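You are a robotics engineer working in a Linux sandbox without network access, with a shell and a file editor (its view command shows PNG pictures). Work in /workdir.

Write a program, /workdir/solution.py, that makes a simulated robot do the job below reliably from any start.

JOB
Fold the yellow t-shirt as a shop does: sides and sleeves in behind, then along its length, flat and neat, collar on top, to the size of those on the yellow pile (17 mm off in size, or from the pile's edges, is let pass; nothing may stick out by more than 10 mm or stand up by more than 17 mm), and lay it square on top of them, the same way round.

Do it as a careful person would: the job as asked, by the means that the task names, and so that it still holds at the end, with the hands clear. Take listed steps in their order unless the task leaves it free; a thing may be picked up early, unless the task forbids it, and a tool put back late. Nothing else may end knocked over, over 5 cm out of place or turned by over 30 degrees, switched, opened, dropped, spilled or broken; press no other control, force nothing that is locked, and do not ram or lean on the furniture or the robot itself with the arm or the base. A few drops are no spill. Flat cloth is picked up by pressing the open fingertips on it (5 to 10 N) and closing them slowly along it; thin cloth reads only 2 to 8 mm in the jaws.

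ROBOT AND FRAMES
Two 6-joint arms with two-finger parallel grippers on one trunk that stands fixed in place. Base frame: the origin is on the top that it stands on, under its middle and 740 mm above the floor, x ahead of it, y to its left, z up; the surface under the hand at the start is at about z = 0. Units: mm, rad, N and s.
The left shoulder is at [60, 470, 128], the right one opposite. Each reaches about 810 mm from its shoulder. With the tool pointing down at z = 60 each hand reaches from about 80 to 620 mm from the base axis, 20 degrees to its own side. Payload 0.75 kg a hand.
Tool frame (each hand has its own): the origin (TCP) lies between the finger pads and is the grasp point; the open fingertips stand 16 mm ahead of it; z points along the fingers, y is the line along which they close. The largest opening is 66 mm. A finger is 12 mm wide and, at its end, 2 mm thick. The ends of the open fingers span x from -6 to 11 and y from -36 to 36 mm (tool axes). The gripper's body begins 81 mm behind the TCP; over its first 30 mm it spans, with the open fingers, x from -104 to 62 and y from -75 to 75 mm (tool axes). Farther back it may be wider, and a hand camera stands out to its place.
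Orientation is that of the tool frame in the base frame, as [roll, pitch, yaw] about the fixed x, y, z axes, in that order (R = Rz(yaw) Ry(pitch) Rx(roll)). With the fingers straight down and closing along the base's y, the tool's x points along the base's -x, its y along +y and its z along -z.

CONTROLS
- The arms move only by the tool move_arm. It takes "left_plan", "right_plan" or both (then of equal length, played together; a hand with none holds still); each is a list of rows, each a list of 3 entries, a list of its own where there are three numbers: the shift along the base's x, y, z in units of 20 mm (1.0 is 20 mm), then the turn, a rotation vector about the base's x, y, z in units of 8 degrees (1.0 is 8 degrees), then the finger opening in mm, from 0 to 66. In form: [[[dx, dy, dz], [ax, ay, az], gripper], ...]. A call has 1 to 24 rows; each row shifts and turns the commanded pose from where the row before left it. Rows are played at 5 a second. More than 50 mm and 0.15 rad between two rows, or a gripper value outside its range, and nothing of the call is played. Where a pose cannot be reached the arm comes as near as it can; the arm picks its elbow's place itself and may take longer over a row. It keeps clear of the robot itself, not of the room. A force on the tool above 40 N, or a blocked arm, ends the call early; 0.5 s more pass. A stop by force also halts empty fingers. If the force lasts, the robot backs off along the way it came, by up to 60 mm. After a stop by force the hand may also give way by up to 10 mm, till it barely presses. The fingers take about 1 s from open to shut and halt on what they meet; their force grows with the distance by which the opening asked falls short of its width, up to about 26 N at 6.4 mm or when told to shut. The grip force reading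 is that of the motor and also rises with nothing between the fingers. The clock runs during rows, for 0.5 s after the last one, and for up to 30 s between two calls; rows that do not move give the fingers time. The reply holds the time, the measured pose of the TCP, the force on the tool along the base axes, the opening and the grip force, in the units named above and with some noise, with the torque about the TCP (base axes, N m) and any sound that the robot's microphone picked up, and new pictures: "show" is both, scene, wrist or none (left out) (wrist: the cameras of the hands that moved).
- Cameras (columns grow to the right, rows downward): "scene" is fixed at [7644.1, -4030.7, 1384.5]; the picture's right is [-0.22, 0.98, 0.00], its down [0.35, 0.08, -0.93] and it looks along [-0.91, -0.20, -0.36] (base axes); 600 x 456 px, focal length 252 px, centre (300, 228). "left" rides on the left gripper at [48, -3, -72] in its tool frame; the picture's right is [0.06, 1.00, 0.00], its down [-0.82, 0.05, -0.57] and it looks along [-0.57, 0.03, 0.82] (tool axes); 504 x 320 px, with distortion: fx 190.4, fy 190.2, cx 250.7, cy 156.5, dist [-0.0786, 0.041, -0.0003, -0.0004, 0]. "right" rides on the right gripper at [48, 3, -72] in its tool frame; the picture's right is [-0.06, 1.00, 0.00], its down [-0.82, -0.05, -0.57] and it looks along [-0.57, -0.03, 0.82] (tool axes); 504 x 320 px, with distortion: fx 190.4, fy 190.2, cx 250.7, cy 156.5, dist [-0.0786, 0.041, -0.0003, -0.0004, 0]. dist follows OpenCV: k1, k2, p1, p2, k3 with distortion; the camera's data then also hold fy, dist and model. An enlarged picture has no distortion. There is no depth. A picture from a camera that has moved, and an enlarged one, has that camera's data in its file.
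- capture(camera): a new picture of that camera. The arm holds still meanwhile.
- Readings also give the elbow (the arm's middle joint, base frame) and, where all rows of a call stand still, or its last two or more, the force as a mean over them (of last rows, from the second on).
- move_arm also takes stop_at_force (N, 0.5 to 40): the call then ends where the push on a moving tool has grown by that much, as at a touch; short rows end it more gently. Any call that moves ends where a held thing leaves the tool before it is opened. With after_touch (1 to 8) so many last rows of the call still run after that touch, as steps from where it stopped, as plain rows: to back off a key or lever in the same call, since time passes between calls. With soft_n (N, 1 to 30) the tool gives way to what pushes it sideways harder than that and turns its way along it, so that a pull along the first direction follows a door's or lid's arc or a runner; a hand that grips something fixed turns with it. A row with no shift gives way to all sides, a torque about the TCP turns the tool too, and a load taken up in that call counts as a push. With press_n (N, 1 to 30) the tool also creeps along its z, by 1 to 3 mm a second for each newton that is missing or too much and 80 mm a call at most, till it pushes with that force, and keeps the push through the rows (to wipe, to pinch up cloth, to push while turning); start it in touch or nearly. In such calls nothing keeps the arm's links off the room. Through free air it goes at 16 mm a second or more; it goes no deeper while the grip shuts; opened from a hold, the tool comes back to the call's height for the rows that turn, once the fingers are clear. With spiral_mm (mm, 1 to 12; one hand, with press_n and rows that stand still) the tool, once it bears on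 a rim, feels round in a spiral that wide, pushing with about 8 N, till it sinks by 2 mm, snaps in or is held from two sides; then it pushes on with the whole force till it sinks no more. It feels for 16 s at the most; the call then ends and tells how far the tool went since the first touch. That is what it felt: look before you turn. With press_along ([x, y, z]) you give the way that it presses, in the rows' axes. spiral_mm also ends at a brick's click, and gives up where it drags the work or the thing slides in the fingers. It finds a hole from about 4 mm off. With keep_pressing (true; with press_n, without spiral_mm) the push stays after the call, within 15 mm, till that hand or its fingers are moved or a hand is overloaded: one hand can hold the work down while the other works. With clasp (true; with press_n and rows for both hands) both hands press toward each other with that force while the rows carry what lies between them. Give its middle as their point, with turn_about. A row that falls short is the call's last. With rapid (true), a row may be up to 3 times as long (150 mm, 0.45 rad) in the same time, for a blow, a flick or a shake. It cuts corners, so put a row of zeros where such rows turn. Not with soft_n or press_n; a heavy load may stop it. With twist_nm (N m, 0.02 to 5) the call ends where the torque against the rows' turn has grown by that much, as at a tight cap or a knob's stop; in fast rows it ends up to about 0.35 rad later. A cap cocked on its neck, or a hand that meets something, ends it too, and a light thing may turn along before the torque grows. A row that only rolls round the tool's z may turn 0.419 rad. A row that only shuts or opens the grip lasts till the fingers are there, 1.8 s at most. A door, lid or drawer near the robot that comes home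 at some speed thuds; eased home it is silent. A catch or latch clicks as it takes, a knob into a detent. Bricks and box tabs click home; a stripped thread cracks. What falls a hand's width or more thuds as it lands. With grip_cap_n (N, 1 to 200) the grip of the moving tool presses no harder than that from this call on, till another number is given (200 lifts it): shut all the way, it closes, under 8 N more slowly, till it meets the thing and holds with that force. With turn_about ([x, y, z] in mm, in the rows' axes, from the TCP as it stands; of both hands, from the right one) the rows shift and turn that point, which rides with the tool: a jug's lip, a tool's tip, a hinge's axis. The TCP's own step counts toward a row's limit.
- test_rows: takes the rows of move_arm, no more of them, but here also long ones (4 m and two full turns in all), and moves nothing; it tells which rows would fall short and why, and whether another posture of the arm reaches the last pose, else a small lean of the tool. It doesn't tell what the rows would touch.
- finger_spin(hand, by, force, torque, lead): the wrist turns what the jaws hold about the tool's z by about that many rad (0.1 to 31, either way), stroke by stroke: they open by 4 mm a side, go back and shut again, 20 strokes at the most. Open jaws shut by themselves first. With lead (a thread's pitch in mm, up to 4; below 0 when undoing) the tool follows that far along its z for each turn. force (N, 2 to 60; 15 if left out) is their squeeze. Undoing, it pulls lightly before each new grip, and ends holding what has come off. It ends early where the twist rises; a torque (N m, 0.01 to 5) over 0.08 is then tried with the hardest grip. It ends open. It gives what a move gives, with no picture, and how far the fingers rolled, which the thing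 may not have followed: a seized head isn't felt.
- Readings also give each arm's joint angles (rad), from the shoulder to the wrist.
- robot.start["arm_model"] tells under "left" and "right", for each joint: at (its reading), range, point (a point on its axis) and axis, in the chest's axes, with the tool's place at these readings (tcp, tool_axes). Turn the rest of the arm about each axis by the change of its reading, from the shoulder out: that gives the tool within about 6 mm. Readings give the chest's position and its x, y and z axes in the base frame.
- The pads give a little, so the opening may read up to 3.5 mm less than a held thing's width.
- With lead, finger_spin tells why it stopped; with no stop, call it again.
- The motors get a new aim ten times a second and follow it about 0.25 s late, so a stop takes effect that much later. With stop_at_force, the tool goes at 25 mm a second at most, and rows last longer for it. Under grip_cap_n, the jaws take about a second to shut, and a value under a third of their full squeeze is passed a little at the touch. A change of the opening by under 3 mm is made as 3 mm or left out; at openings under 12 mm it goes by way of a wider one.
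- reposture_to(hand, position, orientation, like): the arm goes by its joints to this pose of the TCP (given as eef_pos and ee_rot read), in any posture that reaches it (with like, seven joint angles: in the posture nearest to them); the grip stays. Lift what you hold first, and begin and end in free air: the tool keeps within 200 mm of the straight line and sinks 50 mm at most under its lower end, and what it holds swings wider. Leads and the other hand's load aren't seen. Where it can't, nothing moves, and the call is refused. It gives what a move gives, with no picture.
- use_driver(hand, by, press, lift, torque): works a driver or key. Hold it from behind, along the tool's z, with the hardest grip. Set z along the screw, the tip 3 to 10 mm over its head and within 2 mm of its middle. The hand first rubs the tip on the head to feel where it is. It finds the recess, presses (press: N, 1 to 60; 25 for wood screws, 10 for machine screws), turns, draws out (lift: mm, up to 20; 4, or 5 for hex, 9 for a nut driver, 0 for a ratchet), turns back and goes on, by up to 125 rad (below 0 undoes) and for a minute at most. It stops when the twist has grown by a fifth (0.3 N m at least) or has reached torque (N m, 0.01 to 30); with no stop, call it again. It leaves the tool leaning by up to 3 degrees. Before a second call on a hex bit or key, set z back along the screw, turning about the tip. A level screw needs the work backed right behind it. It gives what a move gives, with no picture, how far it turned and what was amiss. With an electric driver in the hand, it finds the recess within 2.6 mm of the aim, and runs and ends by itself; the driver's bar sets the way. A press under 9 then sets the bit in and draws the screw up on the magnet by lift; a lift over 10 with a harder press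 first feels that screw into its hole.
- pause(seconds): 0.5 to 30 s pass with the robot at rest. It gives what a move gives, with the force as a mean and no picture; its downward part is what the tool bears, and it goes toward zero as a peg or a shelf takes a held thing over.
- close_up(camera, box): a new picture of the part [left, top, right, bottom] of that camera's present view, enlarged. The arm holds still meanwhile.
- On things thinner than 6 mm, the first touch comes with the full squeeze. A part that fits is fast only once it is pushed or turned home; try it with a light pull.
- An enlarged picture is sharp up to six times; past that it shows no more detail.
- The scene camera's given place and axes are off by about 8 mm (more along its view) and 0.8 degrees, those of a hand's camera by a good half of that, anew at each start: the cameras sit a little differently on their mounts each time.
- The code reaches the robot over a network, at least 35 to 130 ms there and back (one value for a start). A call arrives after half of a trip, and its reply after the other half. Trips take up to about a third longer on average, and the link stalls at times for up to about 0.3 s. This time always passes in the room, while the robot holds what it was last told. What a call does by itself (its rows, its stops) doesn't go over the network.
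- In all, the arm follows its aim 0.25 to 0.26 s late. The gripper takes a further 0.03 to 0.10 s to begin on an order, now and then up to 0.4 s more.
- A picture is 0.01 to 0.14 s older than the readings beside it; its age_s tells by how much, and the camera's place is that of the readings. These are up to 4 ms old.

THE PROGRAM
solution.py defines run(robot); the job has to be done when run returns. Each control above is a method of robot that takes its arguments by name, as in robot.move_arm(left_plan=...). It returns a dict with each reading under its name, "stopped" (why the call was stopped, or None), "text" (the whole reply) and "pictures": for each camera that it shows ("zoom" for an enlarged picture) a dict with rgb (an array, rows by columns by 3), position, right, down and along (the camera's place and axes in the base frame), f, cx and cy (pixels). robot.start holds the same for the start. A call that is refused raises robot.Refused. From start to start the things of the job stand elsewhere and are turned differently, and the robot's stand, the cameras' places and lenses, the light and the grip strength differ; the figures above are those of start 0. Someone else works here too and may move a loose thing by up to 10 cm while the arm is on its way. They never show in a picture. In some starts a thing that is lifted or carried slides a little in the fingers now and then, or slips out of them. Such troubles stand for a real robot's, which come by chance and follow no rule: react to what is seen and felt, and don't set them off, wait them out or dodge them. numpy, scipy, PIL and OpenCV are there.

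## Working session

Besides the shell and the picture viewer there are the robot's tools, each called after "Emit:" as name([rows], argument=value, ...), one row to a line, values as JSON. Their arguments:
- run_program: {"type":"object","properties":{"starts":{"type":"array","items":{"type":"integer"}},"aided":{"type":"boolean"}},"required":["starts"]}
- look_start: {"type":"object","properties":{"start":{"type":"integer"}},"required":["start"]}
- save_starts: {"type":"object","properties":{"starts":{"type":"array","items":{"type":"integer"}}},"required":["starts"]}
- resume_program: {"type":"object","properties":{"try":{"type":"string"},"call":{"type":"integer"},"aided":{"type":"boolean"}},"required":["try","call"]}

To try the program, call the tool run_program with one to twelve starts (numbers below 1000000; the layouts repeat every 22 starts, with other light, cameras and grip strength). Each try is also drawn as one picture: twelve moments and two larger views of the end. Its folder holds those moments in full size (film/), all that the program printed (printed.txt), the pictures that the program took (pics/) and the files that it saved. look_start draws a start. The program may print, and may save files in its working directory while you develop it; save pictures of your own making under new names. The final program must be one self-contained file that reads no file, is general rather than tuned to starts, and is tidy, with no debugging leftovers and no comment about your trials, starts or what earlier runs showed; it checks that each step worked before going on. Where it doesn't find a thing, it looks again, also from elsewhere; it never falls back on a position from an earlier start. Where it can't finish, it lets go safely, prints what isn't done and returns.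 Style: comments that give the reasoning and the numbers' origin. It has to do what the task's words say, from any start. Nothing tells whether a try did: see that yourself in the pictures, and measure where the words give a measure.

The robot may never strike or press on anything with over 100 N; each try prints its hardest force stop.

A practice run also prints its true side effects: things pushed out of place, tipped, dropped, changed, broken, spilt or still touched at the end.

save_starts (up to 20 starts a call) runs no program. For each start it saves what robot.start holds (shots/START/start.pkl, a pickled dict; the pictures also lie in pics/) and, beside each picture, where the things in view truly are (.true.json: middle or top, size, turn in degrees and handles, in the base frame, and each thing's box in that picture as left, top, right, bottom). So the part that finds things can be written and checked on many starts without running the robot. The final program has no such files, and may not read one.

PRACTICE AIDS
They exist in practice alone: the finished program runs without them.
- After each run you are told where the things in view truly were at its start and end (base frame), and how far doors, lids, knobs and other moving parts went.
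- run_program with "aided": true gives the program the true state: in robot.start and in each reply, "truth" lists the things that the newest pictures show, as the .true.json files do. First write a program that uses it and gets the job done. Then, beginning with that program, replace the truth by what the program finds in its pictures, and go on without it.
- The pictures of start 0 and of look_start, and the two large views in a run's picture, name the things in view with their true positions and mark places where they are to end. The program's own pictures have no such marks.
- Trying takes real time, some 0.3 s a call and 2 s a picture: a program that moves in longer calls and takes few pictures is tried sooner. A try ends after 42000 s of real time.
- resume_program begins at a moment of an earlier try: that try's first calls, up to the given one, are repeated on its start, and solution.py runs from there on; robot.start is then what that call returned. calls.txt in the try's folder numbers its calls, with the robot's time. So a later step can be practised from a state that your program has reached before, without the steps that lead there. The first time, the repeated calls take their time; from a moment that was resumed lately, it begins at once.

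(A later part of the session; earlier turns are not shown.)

```bash
cd /workdir/dev; cat p5_hands.py
```

```text
# ---------------------------------------------------------------------------
# Handling cloth: choosing how to hold the hand, pinching and letting go.
# ---------------------------------------------------------------------------
HOPELESS = 14.     # a strain from which on a spot is taken to be out of reach
HELD = 13.         # pinched cloth sits about this far behind the fingertips


def strain(arms, hand, spot, forced=1., beside=None):
    """How awkward a spot is for a hand.

    `forced` weighs each rad by which the reach turns the tool; `beside` is the other arm's posture.
    """
    q = posture(hand, spot)
    p, r = forward(hand, q)[:2]
    crowding = 0. if beside is None else max(0., 30 - arm_gap({hand: q, other(hand): beside}))
    # A forearm rolled by over a quarter turn means that the wrist is about to pass its straight place.
    return (np.linalg.norm(p + TIP * r[:, 2] - spot[:3]) + 100 * overrun(q) + 20 * max(0., abs(q[3]) - 1.6)
            + 0.6 * max(0., 18 - pole_gap(hand, q, arms.side)) + 0.5 * arms.intrusion(hand, q) + 0.4 * crowding
            + forced * angle_between(r, tool(spot[3], spot[4:])))


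def worst_strain(arms, hand, *spots):
    """The greatest strain on the straight ways from where a hand is through some spots."""
    return max(strain(arms, hand, spot, 0) for leg in zip((arms.spot[hand], *spots), spots) for spot in np.linspace(*leg, 6)[1:])


def fellow(hand, spots):
    """The other arm's posture, if it has a spot too."""
    return posture(other(hand), spots[other(hand)]) if len(spots) > 1 else None


def wedging(hand, spot, way):
    """How hard a fingertip is driven into the table for each newton that pushes it along that way.

    From about 0.8 on, friction holds it fast like a stick that is pushed ahead.
    """
    push = np.linalg.solve(give(hand, posture(hand, spot)), at(way, 0))
    return -push[2] / np.linalg.norm(push[:2])


def easiest(options, trouble):
    """Of (cost, thing) pairs, the thing whose cost plus trouble is least, and that sum."""
    best, least = None, math.inf
    for cost, thing in sorted(options, key=lambda option: option[0]):
        if cost >= least:
            break
        cost += trouble(thing)
        if cost < least:
            best, least = thing, cost
    return best, least


def landing(arms, hand, xy, z, across, slack=rad(45), lean=(0., 0.), dip=0., beside=None, twist=0.):
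    """The easiest spot, and its strain, at which both fingertips meet the table, closing about along `across`.

    The tool leans only about its closing line, so that the tips stay level, but for `dip`, by which the
    finger that closes in the direction of `across` stands lower than the other.  The wrist is left room
    to turn the tool by `twist` afterwards.
    """
    options = []
    for turn, side, pitch in itertools.product(np.linspace(-slack, slack, 7), (-1, 1),
                                               np.radians([-30, -20, -10, 0, 10, 20, 28, 35, 41, 46])):
        yaw = across + turn + side * math.pi / 2
        spot = make_spot(xy, z, yaw, pitch * towards(yaw) + dip * towards(across + turn))
        options.append(((turn / rad(25)) ** 2 + np.sum((pitch * towards(yaw) - lean) ** 2) / rad(28) ** 2, spot))

    def trouble(spot):
        way = towards(spot[3] + math.pi / 2)
        stuck = 30 * max(0., wedging(hand, spot, way * np.sign(way @ towards(across))) - 0.6) if dip else 0
        q = posture(hand, spot)
        roll = max(q[5], q[5] - twist, key=abs)
        wound = 0.2 * (roll ** 2 + (q[3] + roll) ** 2) + 2 * max(0., abs(roll) - 1.8)
        return strain(arms, hand, spot, 50, beside) + stuck + wound

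    return easiest(options, trouble)


def aloft(arms, hand, xy, z, yaw, lean=(0., 0.), beside=None, depth=0.):
    """The easiest spot near the wished yaw and lean for a hand that already holds cloth, and its strain.

    What comes to be at xy is the point that lies `depth` behind the fingertips; a matrix gives each direction its own.
    """
    extras = [np.zeros(2)] + [rad(size) * towards(rad(way)) for size in (8, 18, 30, 45, 60) for way in range(0, 360, 30)]
    options = [((turn / rad(15)) ** 2 + extra @ extra / rad(30) ** 2, make_spot(xy, z, yaw + turn, lean + extra))
               for turn in np.radians([0, -15, 15, -35, 35]) for extra in extras]

    def tips(spot):
        return shifted(spot, np.dot(depth, forward(hand, posture(hand, spot))[1][:2, 2])) if np.any(depth) else spot

    best, cost = easiest(options, lambda spot: strain(arms, hand, tips(spot), 0, beside))
    return tips(best), cost


def inward_leans(points):
    """Two grippers are too bulky to stand upright less than 260 mm apart: the lean that each then needs."""
    line = (points["left"] - points["right"])[:2]
    lean = rad(26) * min(1.1, max(0., (260 - np.linalg.norm(line)) / 120)) * unit(line)
    return {"left": -lean, "right": lean}


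def farther_first(points):
    """The hands, the one that has the longer reach first."""
    return sorted(HANDS, key=lambda h: -np.linalg.norm(points[h][:2] - SHOULDER[h][:2]))


def both_aloft(arms, points, z, yaws, leans=None, depth=0.):
    """Spots for two hands that hold cloth and keep clear of each other, and the greater of their strains."""
    spots, worst, beside, leans = {}, 0., None, leans or inward_leans(points)
    for hand in farther_first(points):
        spots[hand], cost = aloft(arms, hand, points[hand], z, yaws[hand], leans[hand], beside, depth)
        worst, beside = max(worst, cost), posture(hand, spots[hand])
    return spots, worst


def edge_offset(view, point, inward, height):
    """How far inwards from a point a picture shows the cloth's edge; 0 if that is hidden."""
    steps = np.arange(-32., 42)
    xy = point + steps[:, None, None] * inward + np.arange(-4, 5, 2)[:, None] * [-inward[1], inward[0]]
    pixels = view.project(np.dstack([xy, np.full(xy.shape[:2], height)]))
    seen = cv2.remap(view.usable(), pixels, None, cv2.INTER_LINEAR).min(1) > 0.1
    cloth = yellow(cv2.remap(view.rgb, pixels, None, cv2.INTER_LINEAR) * view.gain).mean(1) > 0.5
    # From outside inwards: three steps of bare table, then, after a blurred one or two, four of cloth.
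    edges = [k for k in range(5, len(steps) - 4)
             if seen[k - 5:k + 4].all() and cloth[k:k + 4].all() and not cloth[k - 5:k - 2].any()]
    NOTE("  edge", view.hand, steps[edges[0]] if edges else None, int(seen.sum()))  # DEV
    return steps[edges[0]] - 0.5 if edges else 0.


class Grip:
    """A pinch at the cloth's edge.

    The inner finger presses on the cloth, a bite's length inside the edge, and stays there.  The outer one
    comes down on the bare table, a little lower, and sweeps the edge up against it, with all its layers.
    """

    def __init__(self, arms, hand, edge, inward, bite, thick=3.5, scoop=rad(6), slack=rad(45), beside=None, inset=None,
                 level=0.):
        self.arms, self.edge, self.inward, self.bite, self.thick, self.scoop = arms, edge, inward, bite, thick, scoop
        self.inset = inset      # near a corner: the way from the cloth's side to the grip
        self.opening = min(OPEN, bite + 16)
        self.dip = min(math.asin(thick / self.opening), scoop)
        self.spot, self.cost = landing(arms, hand, edge + bite * inward, level, heading(inward), slack, (0, 0), self.dip, beside)
        # A leaning finger meets the table with one corner of its end, so that is what has to be aimed.
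        flank = forward(hand, posture(hand, self.spot))[1][:, 0]
        self.spot = shifted(self.spot, flank * np.clip(30 * flank[2], -8, 4))
        closing = towards(self.spot[3] + math.pi / 2)
        self.way = closing * np.sign(closing @ inward)

    def stage(self, opening):
        """The spot for an opening.  As the fingers close, the tool tilts so that the outer one stays on the table."""
        dip = min(math.asin(self.thick / max(opening, self.thick)), self.scoop)
        return make_spot(self.spot[:2] - self.way * max(opening / 2 - 1.5, 0) * math.cos(dip), *self.spot[2:4],
                         self.spot[4:] + (dip - self.dip) * self.way)

    def start(self):
        return self.stage(self.opening)

    def correct(self, view, height):
        """Shifts the grip to where a close picture shows the cloth's side and edge, whose middle is about that high."""
        shift = np.zeros(2)
        if self.inset is not None:
            side, across = self.edge + 0.8 * self.bite * self.inward - self.inset, unit(self.inset)
            ray = view.camera()[0] - at(side, height)
            # A side is blunt, so from aslant either its top or its foot seems to stand out.
            shift = across * (edge_offset(view, side, across, height) + 0.6 * height * abs(ray[:2] @ across) / ray[2])
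        shift = shift + self.inward * edge_offset(view, self.edge + shift, self.inward, height)
        before, after = self.arms.skyline(self.edge - 32 * self.inward + np.outer((0, 1), shift))
        if after < before + 30:     # unless that brings the outer finger onto the pile
            self.spot = shifted(self.spot, shift)


def stand_off(arms, spots):
    """Brings the open hands to 100 mm from their spots: back along the fingers, if there is room for that."""
    def place(hand, upright):
        back = 100 * (UP if upright else -forward(hand, posture(hand, spots[hand]))[1][:, 2])
        return shifted(spots[hand], back, max(back[2], 85))

    options = [(2 * sum(choice), dict(zip(spots, map(place, spots, choice))))
               for choice in itertools.product((False, True), repeat=len(spots))]
    places = easiest(options, lambda both: sum(strain(arms, h, s, 1, fellow(h, both)) for h, s in both.items()))[0]
    arms.travel({h: posture(h, s) for h, s in places.items()}, grips=dict.fromkeys(spots, OPEN), rest=1, learn=0.5)
    arms.spot.update(places)


def corner_drop(hand, q, opening=0.):
    """How far the fingertips' lowest corner lies under their middle: their ends span -6 to 11 mm along the tool's x."""
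    x, y = forward(hand, q)[1][2, :2]
    return max(6 * x, -11 * x) + abs(y) * opening / 2


def pressing(hand, spot, force, opening=0., beyond=1.5):
    """The command that presses the lowest corner of the fingertips straight down at a spot.

    The joints are springs, so it lies below the spot and off to one side, and `beyond` that by some
    millimetres for what isn't known of the height.
    """
    q = posture(hand, spot)
    yielding = give(hand, q)[2]
    way = -yielding * (force + beyond / yielding[2])
    return shifted(spot, way, way[2] + corner_drop(hand, q, opening))


def pinch(arms, spots, opening, stages=None, height=35., force=8.):
    """Presses the fingertips on the cloth and shuts them slowly; `stages` give each hand's spot for an opening.

    A halt over the spot takes out what the joints' friction has left of error.
    """
    Move(arms, spots).to({h: shifted(s, z=height) for h, s in spots.items()}, 20, opening, 5).play(learn=1)
    PEEK(arms, spots, "hover")  # DEV
    near = {h: pressing(h, s, 0, arms.grip[h], -2) for h, s in spots.items()}
    pressed = {h: pressing(h, s, force, arms.grip[h]) for h, s in spots.items()}
    move = Move(arms, spots).to(near, step=14).to(pressed).to()
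    for before, gap in ((opening, 20), (20, 0)):
        move.to({h: pressing(h, stages[h](gap) if stages else s, force, gap) for h, s in spots.items()},
                grip=gap, rows=math.ceil((before - gap) / 7.5))
    if not move.play():
        # Cloth that buckles between the fingers can pass for a lost hold, which ends the call.
        Move(arms, spots).to(grip=0).play()
        NOTE("pinched", {h: (arms.tip(h).round(1).tolist(), arms.width(h), round(arms.floor[h], 1)) for h in spots}, "stopped")  # DEV
        return
    NOTE("pinched", {h: (arms.tip(h).round(1).tolist(), arms.width(h), round(arms.floor[h], 1)) for h in spots})  # DEV
    for hand, spot in spots.items():
        # Each pinch also tells where the table is.
        felt = arms.tip(hand)[2] - corner_drop(hand, arms.joints(hand)) - spot[2]
        arms.floor[hand] = float(np.clip(arms.floor[hand] + 0.6 * np.clip(felt, -6, 4), -8, 10))


def take(arms, grips, edge_height, height=35.):
    """Has each hand look at its edge from close by, and pinch it.  Returns the hands that hold cloth."""
    stand_off(arms, {h: g.start() for h, g in grips.items()})
    for hand, grip in grips.items():
        view = arms.view(hand)
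        MORE("spy", [len(_LOG), view, grip.spot.copy(), grip.inward, grip.bite, edge_height])  # DEV
        grip.correct(view, edge_height)
    pinch(arms, {h: g.start() for h, g in grips.items()}, max(g.opening for g in grips.values()),
          {h: g.stage for h, g in grips.items()}, height)
    for hand, grip in grips.items():
        NOTE("  slid", hand, arms.tip(hand)[:2] - grip.spot[:2])  # DEV
        grip.spot[:2] = arms.tip(hand)[:2]
    return [h for h in grips if holding(arms, [h])]


def holding(arms, hands):
    """Empty fingers read 0; even one layer of cloth keeps them 0.6 mm apart."""
    return all(arms.width(h) > 0.4 for h in hands)


def let_go(arms, hands, opening=30., strokes=None):
    """Opens and rises.

    A stroke is a sideways shift, which lays the pinched bit over: first the finger on that side moves
    away while the other one stays, then the other one follows it, rising.
    """
    PEEK(arms, hands, "held")  # DEV
    opened, stroked = {}, {}
    for hand in hands:
        stroke = (strokes or {}).get(hand, np.zeros(2))
        closing = forward(hand, arms.joints(hand))[1][:, 1] * opening / 2
        rise = max(0., 10 - arms.spot[hand][2])      # a hand that still presses would scrape along
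        opened[hand] = shifted(arms.spot[hand], closing * np.sign(closing[:2] @ stroke), abs(closing[2]) + rise)
        stroked[hand] = shifted(opened[hand], stroke, 0.4 * np.linalg.norm(stroke))

    def eased(spots, rise=0.):
        spots = {h: shifted(s, z=rise) for h, s in spots.items()}
        return {h: aloft(arms, h, s, s[2], s[3], s[4:], fellow(h, spots))[0] for h, s in spots.items()}

    move = Move(arms, hands).to(eased(opened), grip=opening, rows=3).to().to(eased(stroked), step=14)
    if not move.to(eased(stroked, 100)).play():
        Move(arms, hands).to(grip=opening).to({h: shifted(arms.spot[h], z=100) for h in hands}).play()


def stand_back(arms, *hands):
    goals = {h: np.r_[arms.joints(h)[0], DRAWN_IN] for h in hands if not np.allclose(arms.joints(h)[1:], DRAWN_IN)}
    if goals:
        arms.travel(goals, grips=dict.fromkeys(goals, OPEN))


def set_down(arms):
    """Lowers whatever the hands hold onto what lies under them, and lets it go."""
    spots = {h: arms.spot[h] for h in HANDS if arms.grip[h] == 0}
    if spots:
        Move(arms, spots).to({h: make_spot(s, arms.skyline(s[None, :3])[0] + 8, s[3], s[4:]) for h, s in spots.items()}).play()
        let_go(arms, spots, 38)
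```

```bash
cd /workdir/dev; cat p6_spread.py
```

```text
# ---------------------------------------------------------------------------
# Spreading the shirt: it is hung from two points and drawn onto the table,
# by turns towards the robot and away from it, till it lies flat.
# ---------------------------------------------------------------------------
FLAT_AREA = 140000.     # of the shirt without a wrinkle, in square millimetres
PRINT = 3700            # the cells that the whole print covers in a plan view
WIDEST = 440.           # the span at which both hands still reach all over the work place


def far_ends(shirt, frame):
    """The two points of a heap that lie farthest apart, but away from the print, which marks the shirt's middle."""
    rim = shirt.plan.xy[np.abs(shirt.depth - 21) < shirt.plan.cell / 2][::2]
    ink = shirt.printed()
    shy = np.maximum(0, 85 - np.linalg.norm(rim - np.median(ink, axis=0), axis=1)) if len(ink) > 60 else np.zeros(len(rim))
    spans = np.linalg.norm(rim[:, None] - rim, axis=2)
    worth = spans * (spans < WIDEST) - shy[:, None] - shy
    pair = rim[list(np.unravel_index(worth.argmax(), worth.shape))]
    # The hand on the pile's side reaches round the pole, so it gets the point that lies farther out.
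    outer = np.argmax(frame.local(pair) @ (1, -0.8))
    return {hand: pair[outer if sign < 0 else 1 - outer] for hand, sign in sides_of(frame).items()}


def flaw(shirt, yoke, miss):
    """How badly the shirt is spread; 1 is about what the folding can put up with.

    A spread sleeve reaches out 200 to 250 mm.  One that is tucked in would end up crumpled inside the packet.
    """
    room = reaches(shirt, yoke)
    sleeves, hem = room[:, STATIONS < 170].max(1), room[:, -5:-2].mean(1)
    NOTE("flaw", (FLAT_AREA - shirt.area) / 15000, miss / 1.7, sleeves, hem, len(shirt.printed()))  # DEV
    return max(miss / 1.7, (250 - sleeves.min()) / 52, len(shirt.printed()) / 200,
               (FLAT_AREA - shirt.area) / 15000, (WIDTH + 5 - hem.sum()) / 15, np.ptp(hem) / 65)


def squaring(frame, points):
    """The turn that brings the line between the two hands' points square across the frame."""
    return wrap(heading(sides_of(frame)["left"] * frame.axes[1]) - heading(points["left"] - points["right"]))


class Hold:
    """A point for each hand to hang the shirt by, and the frame's end that they are then laid at: far (1) or near (-1).

    The fingers close along `across`, which a heap leaves free.  `taut` tells that the cloth between the points lies flat.
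    """

    def __init__(self, arms, frame, points, end, across=None, taut=False):
        self.arms, self.frame, self.points, self.end, self.taut = arms, frame, points, end, taut
        line = points["left"] - points["right"]
        self.heap, self.across = across is None, heading(line) if across is None else across
        self.span, self.turn = np.linalg.norm(line), squaring(frame, points)
        self.spots, self.costs = {}, {}

    def within_reach(self):
        """Seeks spots at which both hands can pinch at once, with room in the wrists for the turn that follows."""
        beside, leans = None, inward_leans(self.points)
        for hand in farther_first(self.points):
            point, goal = self.points[hand], self.frame.world((LENGTH / 2, 150 * sides_of(self.frame)[hand]))
            self.spots[hand], self.costs[hand] = landing(
                self.arms, hand, point, 3 * self.heap, self.across, rad(90 if self.heap else 45), leans[hand], 0, beside,
                self.turn - wrap(bearing(hand, goal) - bearing(hand, point)))
            if min(pole_gap(hand, posture(hand, shifted(self.spots[hand], z=z)), self.arms.side) for z in (0, 100)) < 12:
                self.costs[hand] += HOPELESS
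            beside = posture(hand, self.spots[hand]) if self.costs[hand] < HOPELESS else None
        NOTE("hold", self.end, round(math.degrees(self.turn)), self.points, self.costs)  # DEV
        return max(self.costs.values()) < HOPELESS


def holds(arms, shirt, frame, end, wobble, inset):
    """The ways to take the shirt next, the best first.  `end` tells whose turn it is: the hem's (1) or the yoke's (-1).

    A shirt that shows neither is taken by two corners of whatever outline it has, chosen anew by the `wobble`.
    Corners are pinched `inset` from the edge.
    """
    (yoke, yoke_miss), (hem, hem_miss) = shirt.match(YOKE), shirt.match(HEM, 25)
    yoke_doubt, hem_doubt = yoke_miss / 2.6, hem_miss / 6.6      # other parts of an outline seldom fit better
    # A shirt that shows half of its print or more is turned over, by laying the held edge at the other end.
    face = -1 if len(shirt.printed()) > PRINT / 2 else 1
    NOTE("doubts", round(yoke_doubt, 2), round(hem_doubt, 2), face, round(math.degrees(wrap(hem.angle + math.pi - frame.angle))))  # DEV

    def edge(angle, side):
        """By the two corners that lie towards an angle; seen that way, the hands stand as in the frame (1) or swapped."""
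        inner = shirt.plan.xy[shirt.depth > min(inset, 0.7 * shirt.depth.max())]
        local = Frame((0, 0), angle).local(inner)
        return Hold(arms, frame, {h: inner[np.argmax(local @ (1, 0.8 * side * sign))] for h, sign in sides_of(frame).items()},
                    side * face, angle)

    if min(yoke_doubt, hem_doubt) > 1:
        if shirt.area < 0.42 * FLAT_AREA:
            points = far_ends(shirt, frame)
            return [Hold(arms, frame, points, -1), Hold(arms, frame, {h: points[other(h)] for h in HANDS}, -1)]
        return [edge(frame.angle + wobble + math.pi * (side < 0), side) for side in (end, -end)]
    down = yoke.angle if yoke_doubt + 0.05 < hem_doubt else hem.angle + math.pi
    by_hem, by_yoke = edge(down, face), edge(down + math.pi, -face)
    by_hem.taut = abs(by_hem.span - (WIDTH - 30)) < 35
    shoulders = {h: yoke.world((60, 125 * face * sign)) for h, sign in sides_of(frame).items()}
    if yoke_doubt < 0.87 and abs(wrap(yoke.angle - down)) < rad(30) and shirt.inside([*shoulders.values()]).min() > 5:
        by_yoke = Hold(arms, frame, shoulders, -1, yoke.angle, True)
    if abs(by_hem.turn) < rad(50):
        return [by_hem, by_yoke][::end]
    # The hands can turn the shirt by a good quarter.  One that lies the wrong way round is first hung by a side.
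    sides = sorted((edge(down + turn, side) for turn in (-math.pi / 2, math.pi / 2) for side in (-1, 1)), key=lambda hold: abs(hold.turn))
    return [hold for hold in [by_hem, by_yoke][::1 if hem_doubt < 1 else -1] + sides if abs(hold.turn) < rad(125)]


def seize(arms, point, z, across):
    """Pinches the cloth with the hand that reaches it best.  Returns that hand, if it got hold."""
    options = {h: landing(arms, h, point, z, across, rad(90)) for h in HANDS}
    hand = min(HANDS, key=lambda h: options[h][1] + (h != nearer(point)))
    spot, cost = options[hand]
    if cost < HOPELESS:
        stand_back(arms, other(hand))
        stand_off(arms, {hand: spot})
        pinch(arms, {hand: spot}, 30, height=56, force=6)
        if Move(arms, [hand]).to({hand: shifted(spot, z=25)}).play() and holding(arms, [hand]):
            return hand
        set_down(arms)
    return None


def fetch(arms, point, goal):
    """Draws a point of the cloth a hand's length towards a goal.  Returns whether that could be done."""
    way, length = heading(goal - point), min(130, np.linalg.norm(goal - point))
    STAGE("fetch")  # DEV
    hand = seize(arms, point, 1, way)
    if hand:
        options = [(abs(turn) / 20, aloft(arms, hand, point + length * towards(way + rad(turn)), 14, arms.spot[hand][3])[0])
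                   for turn in (0, -25, 25, -50, 50)]     # aside, if the pole is in the way
        Move(arms, [hand]).to({hand: easiest(options, lambda spot: worst_strain(arms, hand, spot))[0]}).play()
        let_go(arms, [hand], 36)
    return hand is not None


class Line:
    """Both hands, with the cloth held between them."""

    def __init__(self, arms):
        self.arms, self.held = arms, dict(arms.spot)
        line = (self.held["left"] - self.held["right"])[:2]
        self.middle, self.span, self.side = self.held["right"][:2] + line / 2, np.linalg.norm(line), heading(line)

    def spots(self, centre, z, span, turn):
        """The spots that have the line's middle there and the line turned by that much, and their strain."""
        half = span / 2 * towards(self.side + turn)
        return both_aloft(self.arms, {"left": centre + half, "right": centre - half}, z,
                          {h: self.held[h][3] + turn for h in HANDS})

    def stretch(self):
        """Parts the hands step by step till the cloth holds them back.  Returns the span at which it is just taut."""
        arms = self.arms
        across = unit((arms.spot["left"] - arms.spot["right"])[:2])

        def spans():
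            return np.array([(arms.spot["left"] - arms.spot["right"])[:2], (arms.tip("left") - arms.tip("right"))[:2]]) @ across

        # The two arms give 2 mm for each newton and the grip slips at about 10 N, hence the short steps.
        slack = []
        while holding(arms, HANDS) and spans()[0] < WIDEST and all(strain(arms, h, arms.spot[h], 0) < 5 for h in HANDS):
            Move(arms, HANDS).to({h: shifted(arms.spot[h], sign * 6.5 * across) for h, sign in zip(HANDS, (1, -1))}).play()
            slack.append(spans() @ (1, -1))
            if slack[-1] > min(*slack, 1) + 6:
                break
        NOTE("stretch", np.array(slack), spans())  # DEV
        return spans()[1] - 4


def trail(arms, frame):
    """If one hand holds the shirt, lifts it clear, shakes it loose and draws it out along the frame's middle."""
    held = [h for h in HANDS if arms.grip[h] == 0 and holding(arms, [h])]
    if len(held) == 1:
        hand = held[0]
        stand_back(arms, other(hand))
        start, aside, hang = arms.spot[hand], 45 * sides_of(frame)[hand], LENGTH + 50

        def spot(point, z):
            return aloft(arms, hand, point, z, start[3] + bearing(hand, point) - bearing(hand, start))[0]

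        way = [(spot(frame.world((u, aside)), z), step) for u, z, step in (
            (200, hang, 42), (260, hang, 60), (170, hang, 60), (260, hang, 60), (380, hang - 50, 42), (90, 45, 42), (50, 14, 30))]
        # Straight up at first, unless the pole is in the way.
        lifts = [(4 * share, spot(start[:2] + (share * (way[0][0] - start)[0], 0), max(start[2], 330))) for share in (0, 0.5, 1)]
        move = Move(arms, held).to({hand: easiest(lifts, lambda lift: worst_strain(arms, hand, lift, way[0][0]))[0]}, 42)
        for place, step in way:
            move.to({hand: place}, step)
        move.play()
    set_down(arms)


def hang_and_lay(table, frame, hold):
    """Lifts the shirt by a hold till it hangs free, and draws it onto the frame.  Returns whether both hands kept it.

    If the span that makes it taut is not known, that is felt for, and the cloth is shaken out.
    """
    arms = table.arms
    STAGE(f"hang heap={hold.heap} end={hold.end}")  # DEV
    stand_off(arms, hold.spots)
    pinch(arms, hold.spots, 30 if hold.heap else 28, height=56 if hold.heap else 35, force=6)
    line, way = Line(arms), hold.end * frame.axes[0]
    if not (Move(arms, HANDS).to({h: make_spot(s, 45, s[3], s[4:]) for h, s in line.held.items()}).play() and holding(arms, HANDS)):
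        set_down(arms)
        return False
    # How long the cloth hangs; a heap is also dragged some way, which rolls out corners that have landed tucked under.
    length, drag = (300, 75) if hold.heap else (400 if hold.end > 0 else 380, 0)
    top, rest = max(length + 35, 370), frame.world((LENGTH - 27 if hold.end > 0 else 45, 0))
    centre, turn = rest - way * (0.65 * length + 25), squaring(frame, line.held)
    # Only a small heap is sure to have slack between the hands.
    span = hold.span + 5 if hold.taut else line.span + (30 if hold.heap and line.span < 230 else -8)
    move = Move(arms, HANDS).to(line.spots((line.middle + centre) / 2, 0.55 * top, (span + line.span) / 2, 0.7 * turn)[0], 42)
    move.to(line.spots(centre, top, span, turn)[0], 42)
    if not hold.taut:
        move.play(learn=1)
        span, move = line.stretch(), Move(arms, HANDS)
        if not holding(arms, HANDS):
            trail(arms, frame)
            return False
        for shift in (50, -50, 50):
            move.to(line.spots(centre + way * shift, top, span - 10, turn)[0], 105 if top < 400 else 55)

    def trouble(place):
        spots, cost = line.spots(place, 12, span, turn)
        return cost + sum(max(0., 45 - table.pile.beyond(spot)) for spot in spots.values())

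    rest = easiest([(np.hypot(*shift) / 15, rest + np.array(shift) @ frame.axes)
                    for shift in itertools.product(-hold.end * np.arange(0, 91, 30), (-50, -25, 0, 25, 50))], trouble)[0]
    NOTE("rest", frame.local(rest), span, round(math.degrees(turn)))  # DEV
    # What is dragged comes down nearer to the middle between the arms, where both reach it well.
    touch = rest - way * (length + drag) - (0, 0.55 * drag * np.sign(frame.origin[1]))
    for place, z, step in ((touch - 10 * way, top, 42), (touch - 10 * way, top, 42), (touch, length - 15, 42),
                           (rest - 45 * way, 45, 42), (rest, 12, 30)):
        move.to(line.spots(place, z, span, turn)[0], step, rows=2)
    if not move.play():
        if not holding(arms, HANDS) and arms.tip("left")[2] > 150:
            trail(arms, frame)
            return False
        Move(arms, HANDS).to(line.spots(rest, 20, span, turn)[0]).play()
    let_go(arms, HANDS, 38, dict.fromkeys(HANDS, 8 * way))
    return True


def spread(table, shirt):
    """Gets the shirt to lie flat and face down, with its collar towards the robot.  Returns it and its yoke's frame."""
    arms, frame = table.arms, table.work_place()
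    end, misses, area = 1, 0, 0.
    for attempt in range(22):
        # While the shirt opens up, the course is kept; where a pinch has missed, the next one is farther in.
        wobble = rad(45) * (0, 1, -1)[attempt % 3] * (shirt.area < area + 2000)
        options, area = holds(arms, shirt, frame, end, wobble, 17 + 12 * (misses % 3)), shirt.area
        hold = next((hold for hold in options if hold.within_reach()), None)
        if hold is None:
            hand = max(HANDS, key=options[0].costs.get)
            goal = frame.world((LENGTH / 3, 70 * sides_of(frame)[hand]))
            if not (fetch(arms, options[0].points[hand], goal) or fetch(arms, shirt.centre, goal)):
                raise Trouble("the shirt is out of reach")
            FAKE(table, Frame(shirt.centre + (0.5 * (goal - shirt.centre)[0], 0), 2.4), "heap")  # DEV
            shirt = table.find_shirt(Frame((shirt.centre * 2 + goal) / 3, 0).area((-170, 170), (-170, 170)), 8)
            continue
        laid = hang_and_lay(table, frame, hold)
        FAKE(table, frame, "flat")  # DEV
        if attempt == 0:
            table.find_pile()     # it may have been moved meanwhile
            frame = table.work_place()
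        shirt = table.find_shirt(frame.shirt_spots(), 5)
        yoke, miss = shirt.match(YOKE)
        if flaw(shirt, yoke, miss) < min(0.9 + 0.05 * attempt, 1.4) and abs(wrap(yoke.angle - frame.angle)) < rad(22):
            return shirt, yoke
        end, misses = (-hold.end, 0) if laid else (end, misses + 1)     # it is the end that hangs down that comes right
    raise Trouble("the shirt would not spread out flat")


def unfold(table):
    """Undoes a folding that has gone wrong: one hand lifts the shirt by its collar, off the table or off the pile."""
    arms, frame, pile = table.arms, table.work_place(), table.pile
    for attempt in range(3):
        try:
            shirt = table.find_shirt(frame.shirt_spots(120, False), 10)
            points = shirt.plan.xy[shirt.depth > 14 + 6 * attempt]
            point, level = points[np.linalg.norm(points - frame.origin, axis=1).argmin()], 0
        except Trouble:
            point, level = pile.world((80 - 50 * attempt, 0)), pile.top
        STAGE("unfold")  # DEV
        if seize(arms, point, level, frame.angle + math.pi / 2):
            trail(arms, frame)
            FAKE(table, frame, "flat")  # DEV
            return table.find_shirt(frame.shirt_spots(), 8)
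    raise Trouble("the shirt could not be picked up again")
```

```bash
cd /workdir/dev; cat t57.py; echo ----; cat t59.py; echo ----; python3 t57.py 040; python3 t59.py 040; echo; python3 t57.py 039; python3 t59.py 039; diff /tmp/dev_039/p7_fold.py p7_fold.py | head -40
```

```text
# t57.py RUN...: final outline in the true pile frame
from off import *
import off
for d in sorted(sum([glob.glob(f'/workdir/runs/{r}_start*') for r in sys.argv[1:]],[])):
    if not os.path.exists(d+'/log.pkl'): continue
    K=pickle.load(open(d+'/log.pkl','rb'))[1]
    if 'final' not in K: continue
    t=K.get('pile_T') or K['bare_T']; F=Frame(t['centre'][:2],rad(t['yaw']+90)); vs=UNPACK(K['final'])
    sh=cloth_patches(Plan(F.origin,190,1.5),vs,72)[0]; l=F.local(sh.outline); lo,hi=l.min(0),l.max(0)
    ink=F.local(sh.printed()).mean(0)
    st=np.arange(lo[0]+25,ink[0]+92,3.); r=reaches(sh,F,st)
    step=np.abs(r[:,5:]-r[:,:-5]).max(1)
    print(d[-12:].replace('start',''),'u',lo[0].round(),hi[0].round(),'v',lo[1].round(),hi[1].round(),'size',(hi-lo).round(),'sum',r.sum(0).max().round(),'step',step.round(),'over median',(r.max(1)-np.median(r,1)).round(),'ink',ink.round(),'top',K['final_T']['top_z']-62)
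----
# skew and widths of each first lay in the true pile frame
from off import *
rows=[]
for R in sys.argv[1:]:
  rr=[]
  for d in sorted(glob.glob(f'/workdir/runs/{R}_start*')):
    K=pickle.load(open(d+'/log.pkl','rb'))[1]; T=open(d+'/log.txt').read().split('\n'); k=0; fresh=False
    num=lambda s:[float(x) for x in re.findall(r'-?\d+\.?\d*(?:e-?\d+)?',s)]
    for l in T:
        if l.startswith('pile '): ep=num(l)
        if l.startswith('packet'): pk=num(l.split('[')[-1])
        if l.startswith('grips'): fresh=True
        if l.startswith('lies ['):
            if fresh:
                t=K.get('pile_T') or K['bare_T']; F=Frame(t['centre'][:2],rad(t['yaw']+90)) if t else Frame(ep[:2],rad(ep[2])); vs=UNPACK(K[f'lie{k}'])
                sh=cloth_patches(Plan(F.origin,190,1.5),vs,72)[0]; o=F.local(sh.outline); st=np.linspace(o[:,0].min()+30,o[:,0].max()-50,4); r=reaches(sh,F,st)
                sk=np.polyval(np.polyfit(st,(r[0]-r[1])/2,1),[-85,75])
                row=np.r_[sk,F.local(sh.printed()).mean(0),o[:,0].min(),o[:,0].max(),r.sum(0),F.local(ep[:2]),math.degrees(wrap(rad(ep[2])-F.angle))]
                rr.append(row); print(d[-12:].replace('start',''),'skew',*row[:2].round(),'ink',*row[2:4].round(),'ends',*row[4:6].round(),'w',row[6:10].round(),'was',np.array(pk[::-1]),'pile err',row[10:].round(1))
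            fresh=False; k+=1
  print(np.mean(rr,0).round(1),np.std(rr,0).round(1),sep='\n')
----
040_419 u -120.0 109.0 v -97.0 90.0 size [229. 187.] sum 184.0 step [3. 7.] over median [1. 6.] ink [-12.  -4.] top 32.0
040_420 u -112.0 121.0 v -98.0 90.0 size [233. 187.] sum 187.0 step [3. 3.] over median [1. 2.] ink [-6. -3.] top 33.0
040_421 u -114.0 117.0 v -104.0 99.0 size [230. 203.] sum 198.0 step [7. 5.] over median [ 1. 12.] ink [-6.  6.] top 34.0
040_422 u -119.0 118.0 v -97.0 104.0 size [237. 200.] sum 200.0 step [6. 2.] over median [6. 3.] ink [-8. -6.] top 32.0
040_423 u -112.0 128.0 v -96.0 85.0 size [240. 181.] sum 180.0 step [3. 3.] over median [2. 2.] ink [ -0. -11.] top 32.0
040_425 u -115.0 126.0 v -99.0 96.0 size [241. 195.] sum 195.0 step [4. 3.] over median [3. 2.] ink [-8. -8.] top 37.0
040_426 u -114.0 126.0 v -97.0 102.0 size [240. 199.] sum 198.0 step [3. 2.] over median [2. 2.] ink [-8. -8.] top 33.0
040_435 u -114.0 121.0 v -107.0 93.0 size [235. 200.] sum 199.0 step [3. 6.] over median [6. 1.] ink [-18. -16.] top 28.0
040_444 u -118.0 104.0 v -90.0 100.0 size [222. 190.] sum 189.0 step [4. 2.] over median [5. 2.] ink [-25.   8.] top 32.0
040_457 u -129.0 118.0 v -101.0 100.0 size [248. 201.] sum 199.0 step [6. 3.] over median [4. 3.] ink [-15.  -4.] top 31.0
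040_479 u -115.0 119.0 v -104.0 94.0 size [234. 198.] sum 197.0 step [3. 5.] over median [2. 6.] ink [-11.  -5.] top 34.0
040_501 u -132.0 110.0 v -105.0 93.0 size [242. 198.] sum 192.0 step [6. 6.] over median [ 1. 13.] ink [-29.  11.] top 33.0
040_419 skew -2.0 -4.0 ink -12.0 -0.0 ends -118.0 113.0 w [177. 178. 185. 188.] was [179. 176. 174. 172. 178.] pile err [-2.2 -1.8 -0.8]
040_420 skew 3.0 7.0 ink -1.0 12.0 ends -104.0 117.0 w [188. 199. 203. 198.] was [198. 192. 188. 182. 174.] pile err [ 0.8 -0.3  1. ]
040_420 skew -5.0 -3.0 ink -5.0 -2.0 ends -109.0 120.0 w [180. 185. 182. 181.] was [187. 187. 183. 177. 169.] pile err [ 0.8 -0.7  1. ]
040_421 skew -8.0 4.0 ink -6.0 3.0 ends -110.0 117.0 w [195. 188. 191. 189.] was [194. 188. 189. 185. 175.] pile err [ 6.  -2.3 -0.2]
040_422 skew 0.0 4.0 ink -6.0 -5.0 ends -119.0 118.0 w [182. 181. 192. 190.] was [189. 185. 183. 189. 188.] pile err [-2.5  1.1  0.1]
040_423 skew -3.0 -3.0 ink -0.0 -9.0 ends -112.0 129.0 w [168. 176. 174. 179.] was [182. 181. 181. 177. 175.] pile err [3.4 0.1 0.5]
040_425 skew -2.0 -1.0 ink -4.0 -5.0 ends -110.0 127.0 w [189. 187. 192. 192.] was [192. 185. 183. 183. 182.] pile err [ 4.6  1.8 -0.2]
040_426 skew 2.0 5.0 ink -8.0 -6.0 ends -112.0 126.0 w [189. 192. 195. 194.] was [195. 193. 189. 185. 180.] pile err [ 0.8  0.8 -0.3]
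040_435 skew -5.0 -7.0 ink -15.0 -12.0 ends -114.0 123.0 w [179. 189. 198. 198.] was [176. 181. 183. 187. 187.] pile err [-0.2 -0.6  0.5]
040_444 skew -0.0 7.0 ink -23.0 8.0 ends -114.0 102.0 w [174. 175. 184. 190.] was [179. 177. 178. 179. 180.] pile err [-4.   2.2  0.5]
040_457 skew -8.0 -13.0 ink -16.0 -13.0 ends -128.0 113.0 w [177. 183. 190. 193.] was [166. 174. 176. 182. 172.] pile err [-3.5 -0.6  0.5]
040_479 skew -3.0 -5.0 ink -11.0 5.0 ends -118.0 118.0 w [189. 197. 199. 206.] was [186. 188. 183. 189. 181.] pile err [-1.6 -1.   0.8]
040_479 skew -4.0 -5.0 ink -11.0 -5.0 ends -115.0 119.0 w [174. 184. 193. 196.] was [167. 171. 180. 185. 179.] pile err [-1.6 -0.6  0.8]
040_501 skew 0.0 -9.0 ink -34.0 5.0 ends -131.0 102.0 w [163. 176. 183. 190.] was [159. 167. 176. 174. 166.] pile err [ 0.5 -0.8  0.2]
[  -2.5   -1.5  -10.7   -1.8 -115.3  117.3  180.2  185.   190.1  191.8    0.1   -0.2    0.3]
[3.3 5.9 8.7 7.2 6.9 7.8 8.7 7.3 7.4 6.8 2.9 1.2 0.5]

039_396 u -116.0 127.0 v -94.0 96.0 size [243. 190.] sum 189.0 step [3. 4.] over median [7. 2.] ink [-9.  1.] top 31.0
039_401 u -117.0 121.0 v -96.0 89.0 size [238. 185.] sum 183.0 step [3. 1.] over median [5. 1.] ink [-7. -4.] top 32.0
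039_402 u -118.0 121.0 v -88.0 101.0 size [239. 189.] sum 185.0 step [3. 2.] over median [8. 2.] ink [-12.   1.] top 33.0
039_406 u -115.0 123.0 v -94.0 97.0 size [238. 190.] sum 190.0 step [6. 2.] over median [4. 1.] ink [-11.   5.] top 30.0
039_407 u -117.0 109.0 v -104.0 92.0 size [225. 197.] sum 197.0 step [2. 2.] over median [1. 1.] ink [-25.  -1.] top 30.0
039_408 u -115.0 117.0 v -98.0 101.0 size [232. 199.] sum 198.0 step [2. 2.] over median [1. 1.] ink [-15.   3.] top 39.0
039_409 u -119.0 115.0 v -91.0 92.0 size [234. 183.] sum 183.0 step [3. 2.] over median [4. 2.] ink [-18.  -4.] top 33.0
039_411 u -118.0 115.0 v -93.0 100.0 size [233. 193.] sum 191.0 step [1. 2.] over median [1. 1.] ink [-12.   8.] top 31.0
039_412 u -111.0 124.0 v -96.0 96.0 size [234. 192.] sum 191.0 step [2. 3.] over median [1. 3.] ink [-14.   5.] top 35.0
039_416 u -120.0 118.0 v -94.0 104.0 size [238. 198.] sum 197.0 step [4. 3.] over median [5. 5.] ink [-17.   7.] top 30.0
039_417 u -103.0 119.0 v -104.0 92.0 size [222. 196.] sum 196.0 step [4. 3.] over median [2. 7.] ink [-7. -0.] top 30.0
039_396 skew -7.0 3.0 ink -8.0 -1.0 ends -114.0 125.0 w [165. 174. 184. 185.] was [168. 170. 172. 173. 173.] pile err [ 4.1 -0.6  0.8]
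039_401 skew -9.0 -0.0 ink -8.0 -2.0 ends -119.0 118.0 w [167. 174. 181. 184.] was [172. 174. 181. 180. 174.] pile err [ 2.2 -3.4  0.5]
039_402 skew 3.0 11.0 ink -15.0 7.0 ends -120.0 118.0 w [178. 175. 179. 183.] was [175. 172. 175. 179. 182.] pile err [0.5 2.7 0.2]
039_406 skew -5.0 3.0 ink -13.0 4.0 ends -116.0 119.0 w [179. 182. 187. 186.] was [179. 176. 177. 178. 175.] pile err [ 0.4 -0.7  0.8]
039_407 skew -4.0 -6.0 ink -24.0 3.0 ends -116.0 108.0 w [197. 193. 194. 189.] was [189. 186. 185. 182. 173.] pile err [-2.1 -1.5  0.6]
039_408 skew -4.0 20.0 ink -6.0 13.0 ends -110.0 124.0 w [193. 194. 199. 194.] was [184. 183. 181. 176. 172.] pile err [ 2.5 -0.   1.8]
039_409 skew 1.0 4.0 ink -22.0 -0.0 ends -120.0 110.0 w [165. 171. 180. 183.] was [171. 168. 172. 177. 180.] pile err [-3.3  3.4 -0.8]
039_411 skew 2.0 6.0 ink -10.0 10.0 ends -115.0 115.0 w [187. 188. 190. 187.] was [183. 185. 183. 177. 176.] pile err [-4.1  4.5  0.6]
039_412 skew 3.0 5.0 ink -9.0 11.0 ends -106.0 127.0 w [189. 183. 186. 179.] was [181. 179. 178. 171.] pile err [7.8 6.2 1.1]
039_416 skew 4.0 4.0 ink -16.0 9.0 ends -120.0 116.0 w [176. 185. 194. 193.] was [178. 172. 174. 174. 170.] pile err [-4.2  1.9 -0.6]
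039_417 skew -0.0 -6.0 ink -5.0 3.0 ends -102.0 119.0 w [178. 182. 191. 194.] was [179. 178. 180. 181. 188.] pile err [ 1.3 -0.2  0.6]
[  -1.4    4.   -12.5    5.2 -114.4  118.2  179.5  182.   187.7  186.9    0.4    1.1    0.5]
[ 4.3  6.9  6.2  4.9  5.8  5.6 10.5  7.4  6.1  4.7  3.6  2.7  0.7]
45c45
<             self.mirror, self.pull = 85, -3
---
>             self.mirror, self.pull = 86, -3
208a209,216
> def find_packet(table, frame):
>     """The packet that lies about in a frame, and its own frame."""
>     packet = table.find_shirt(frame.area((-10, 240), (-110, 110)), 14)
>     centre, _, angle = cv2.minAreaRect(packet.outline.astype(np.float32))
>     angle = frame.angle + wrap(4 * (rad(angle) - frame.angle)) / 4
>     return packet, chest_line(packet, Frame(centre - PACKET[0] / 2 * towards(angle), angle))
> 
> 
234,235c242
<     packet = table.find_shirt(frame.area((collar - 10, line + 10), (-110, 110)), 14)
<     return packet, chest_line(packet, frame)
---
>     return find_packet(table, frame)
```

```bash
cd /workdir; for s in 435 457 479 501; do echo == $s; grep -E "^(lies|laid|packet|TROUBLE|grips|sides)|===== draw" runs/040_start$s/log.txt | cut -c1-260; done
```

```text
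== 435
sides [np.float64(0.9575461287595314), np.float64(31.955259644786604)]
packet [-35.88 -26.29] -3.18 217 [227. 196.] [3. 3.] [191. 190. 186. 182. 182.]
grips {'left': array([193.41, -65.49]), 'right': array([186.2 ,  66.51])} 6.850312276863904 223.87685064032874
===== draw call 644
===== draw call 665
===== draw call 685
===== draw call 705
packet [ -35.4  -163.77] -0.09 230 [240. 191.] [4. 3.] [187. 187. 183. 181. 176.]
grips {'left': array([195.16,  64.59]), 'right': array([195.  , -67.41])} -1.2103435797162652 228.53866996289796
laid top 96.0 local [[102.0, 87.0], [-96.0, 83.0], [-105.0, -87.0], [97.0, -110.0]] own [[69.0, 0.0], [84.0, -24.0], [57.0, 30.0], [20.0, -11.0]] neck [112. -12.]
lies [-109.  113.] [84 89 93 91] [ 95 102 106 109] [-15. -11.] [-5. -8.] [226. 201.] 4
laid top 90.0 local [[100.0, 87.0], [-97.0, 83.0], [-108.0, -89.0], [97.0, -110.0]] own [[69.0, 0.0], [84.0, -25.0], [59.0, 29.0], [20.0, -12.0]] neck [112. -12.]
lies [-110.  112.] [83 84 90 91] [ 97 106 108 109] [-18. -15.] [-10. -10.] [227. 198.] 4
== 457
sides [np.float64(1.0000000000001181), np.float64(32.07827550018809)]
packet [-67.62  24.76] -3.01 211 [221. 183.] [2. 2.] [175. 179. 173. 173. 173.]
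grips {'left': array([189.66, -65.23]), 'right': array([189.41,  66.77])} 10.338966113369137 221.42065456302095
===== draw call 948
packet [ -46.22 -167.91] -0.06 234 [244. 184.] [3. 3.] [172. 182. 176. 174. 166.]
grips {'left': array([193.65,  60.53]), 'right': array([192.72, -64.71])} -3.458211127188023 230.19023504034283
laid top 97.0 local [[100.0, 75.0], [-115.0, 76.0], [-110.0, -88.0], [98.0, -111.0]] own [[53.0, 23.0], [64.0, -41.0], [43.0, 1.0], [-9.0, -17.0]] neck [106. -13.]
lies [-119.  109.] [80 82 86 84] [ 94 102 106 111] [-12. -12.] [ -8. -19.] [233. 193.] 6
lies tug left [52. 75.] [-1. 17.] 0.6
laid top 98.0 local [[91.0, 98.0], [-119.0, 80.0], [-103.0, -85.0], [105.0, -95.0]] own [[55.0, 46.0], [68.0, -31.0], [42.0, 11.0], [-7.0, -10.0]] neck [108.  10.]
lies [-118.  110.] [ 87  93  98 101] [89 94 96 98] [-12.   0.] [-1.  3.] [232. 198.] 5
laid top 93.0 local [[-119.0, 78.0], [-107.0, -88.0], [105.0, -98.0], [93.0, 94.0]] own [[55.0, 45.0], [68.0, -34.0], [42.0, 10.0], [-7.0, -10.0]] neck [109.   6.]
lies [-119.  111.] [ 85  94 102  98] [ 90  95  98 101] [-12.  -4.] [-2.  1.] [234. 198.] 6
== 479
sides [np.float64(1.0000000000001303), np.float64(32.38624913157932)]
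packet [-100.55  -46.29] 3.03 215 [225. 190.] [4. 2.] [174. 180. 181. 184. 188.]
grips {'left': array([193.47, -65.02]), 'right': array([182.64,  66.98])} 8.168671485381179 223.41978775837842
===== draw call 482
packet [ -48.79 -160.2 ] -0.11 231 [241. 194.] [3. 4.] [181. 189. 183. 188. 186.]
grips {'left': array([197.05,  62.12]), 'right': array([189.94, -69.88])} -1.7593172014371043 229.41249106070012
laid top 96.0 local [[89.0, 96.0], [-105.0, 85.0], [-104.0, -89.0], [97.0, -101.0]] own [[74.0, 11.0], [75.0, -76.0], [55.0, 24.0], [24.0, 9.0]] neck [108.   4.]
lies [-112.  112.] [92 94 97 99] [ 96 104 103 110] [-9.  6.] [-5. -4.] [227. 207.] 9
laid top 90.0 local [[89.0, 95.0], [-108.0, 85.0], [-108.0, -90.0], [97.0, -103.0]] own [[73.0, 10.0], [75.0, -77.0], [55.0, 23.0], [25.0, 9.0]] neck [109.   3.]
lies [-113.  111.] [91 92 97 98] [ 96 105 104 113] [-9.  4.] [-3. -6.] [228. 207.] 4
TROUBLE the folded shirt is 18 mm off in size
sides [np.float64(1.0), np.float64(33.18129664943659)]
packet [-79.97   7.59] -3.12 213 [223. 189.] [1. 4.] [185. 185. 180. 177. 176.]
grips {'left': array([188.62, -65.61]), 'right': array([189.87,  66.39])} 8.328474590818741 220.8547472025451
===== draw call 1078
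packet [ -45.91 -182.29] 0.01 232 [242. 190.] [4. 4.] [179. 185. 180. 171. 167.]
grips {'left': array([197.14,  62.16]), 'right': array([194.26, -64.47])} -2.0232839042320285 230.35236626905504
laid top 96.0 local [[100.0, 85.0], [-100.0, 82.0], [-102.0, -84.0], [109.0, -91.0]] own [[81.0, 2.0], [85.0, -56.0], [50.0, -20.0], [27.0, -15.0]] neck [111.  -1.]
lies [-109.  112.] [84 89 94 92] [ 90  95 100 107] [-9. -4.] [-2. -6.] [225. 197.] 5
== 501
sides [np.float64(1.000000000000182), np.float64(32.72677149711476)]
packet [-81.1   12.72] -3.11 207 [217. 190.] [4. 1.] [182. 183. 182. 179.]
grips {'left': array([187.1 , -64.91]), 'right': array([182.21,  67.09])} 10.193013462042291 217.30810566186128
===== draw call 808
packet [ -35.61 -173.8 ] -0.04 229 [239. 180.] [5. 1.] [166. 174. 176. 167. 159.]
grips {'left': array([194.51,  57.11]), 'right': array([194.32, -62.06])} -0.48088397314483045 228.7333746704085
laid top 98.0 local [[-108.0, 83.0], [-122.0, -72.0], [86.0, -98.0], [90.0, 87.0]] own [[75.0, -1.0], [54.0, -12.0], [40.0, 2.0], [15.0, 40.0]] neck [93. 12.]
lies [-125.   96.] [83 88 89 87] [ 80  89  95 104] [-35.   6.] [  2. -12.] [225. 189.] 6
lies tug left [52. 81.] [ 7. 10.] 0.6
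lies tug left [26. 81.] [ 7. 10.] 0.7
laid top 99.0 local [[-92.0, 95.0], [-122.0, -63.0], [83.0, -101.0], [95.0, 90.0]] own [[84.0, 3.0], [55.0, -12.0], [44.0, 1.0], [23.0, 43.0]] neck [96. 13.]
lies [-120.  100.] [95 95 88 83] [ 80  85  91 102] [-34.   0.] [  9. -12.] [224. 186.] 18
laid top 95.0 local [[-94.0, 95.0], [-123.0, -64.0], [81.0, -105.0], [98.0, 88.0]] own [[84.0, 2.0], [55.0, -12.0], [44.0, 1.0], [24.0, 43.0]] neck [98. 10.]
lies [-121.  102.] [94 94 90 88] [ 78  86  97 106] [-30.  12.] [  9. -16.] [227. 192.] 4
```

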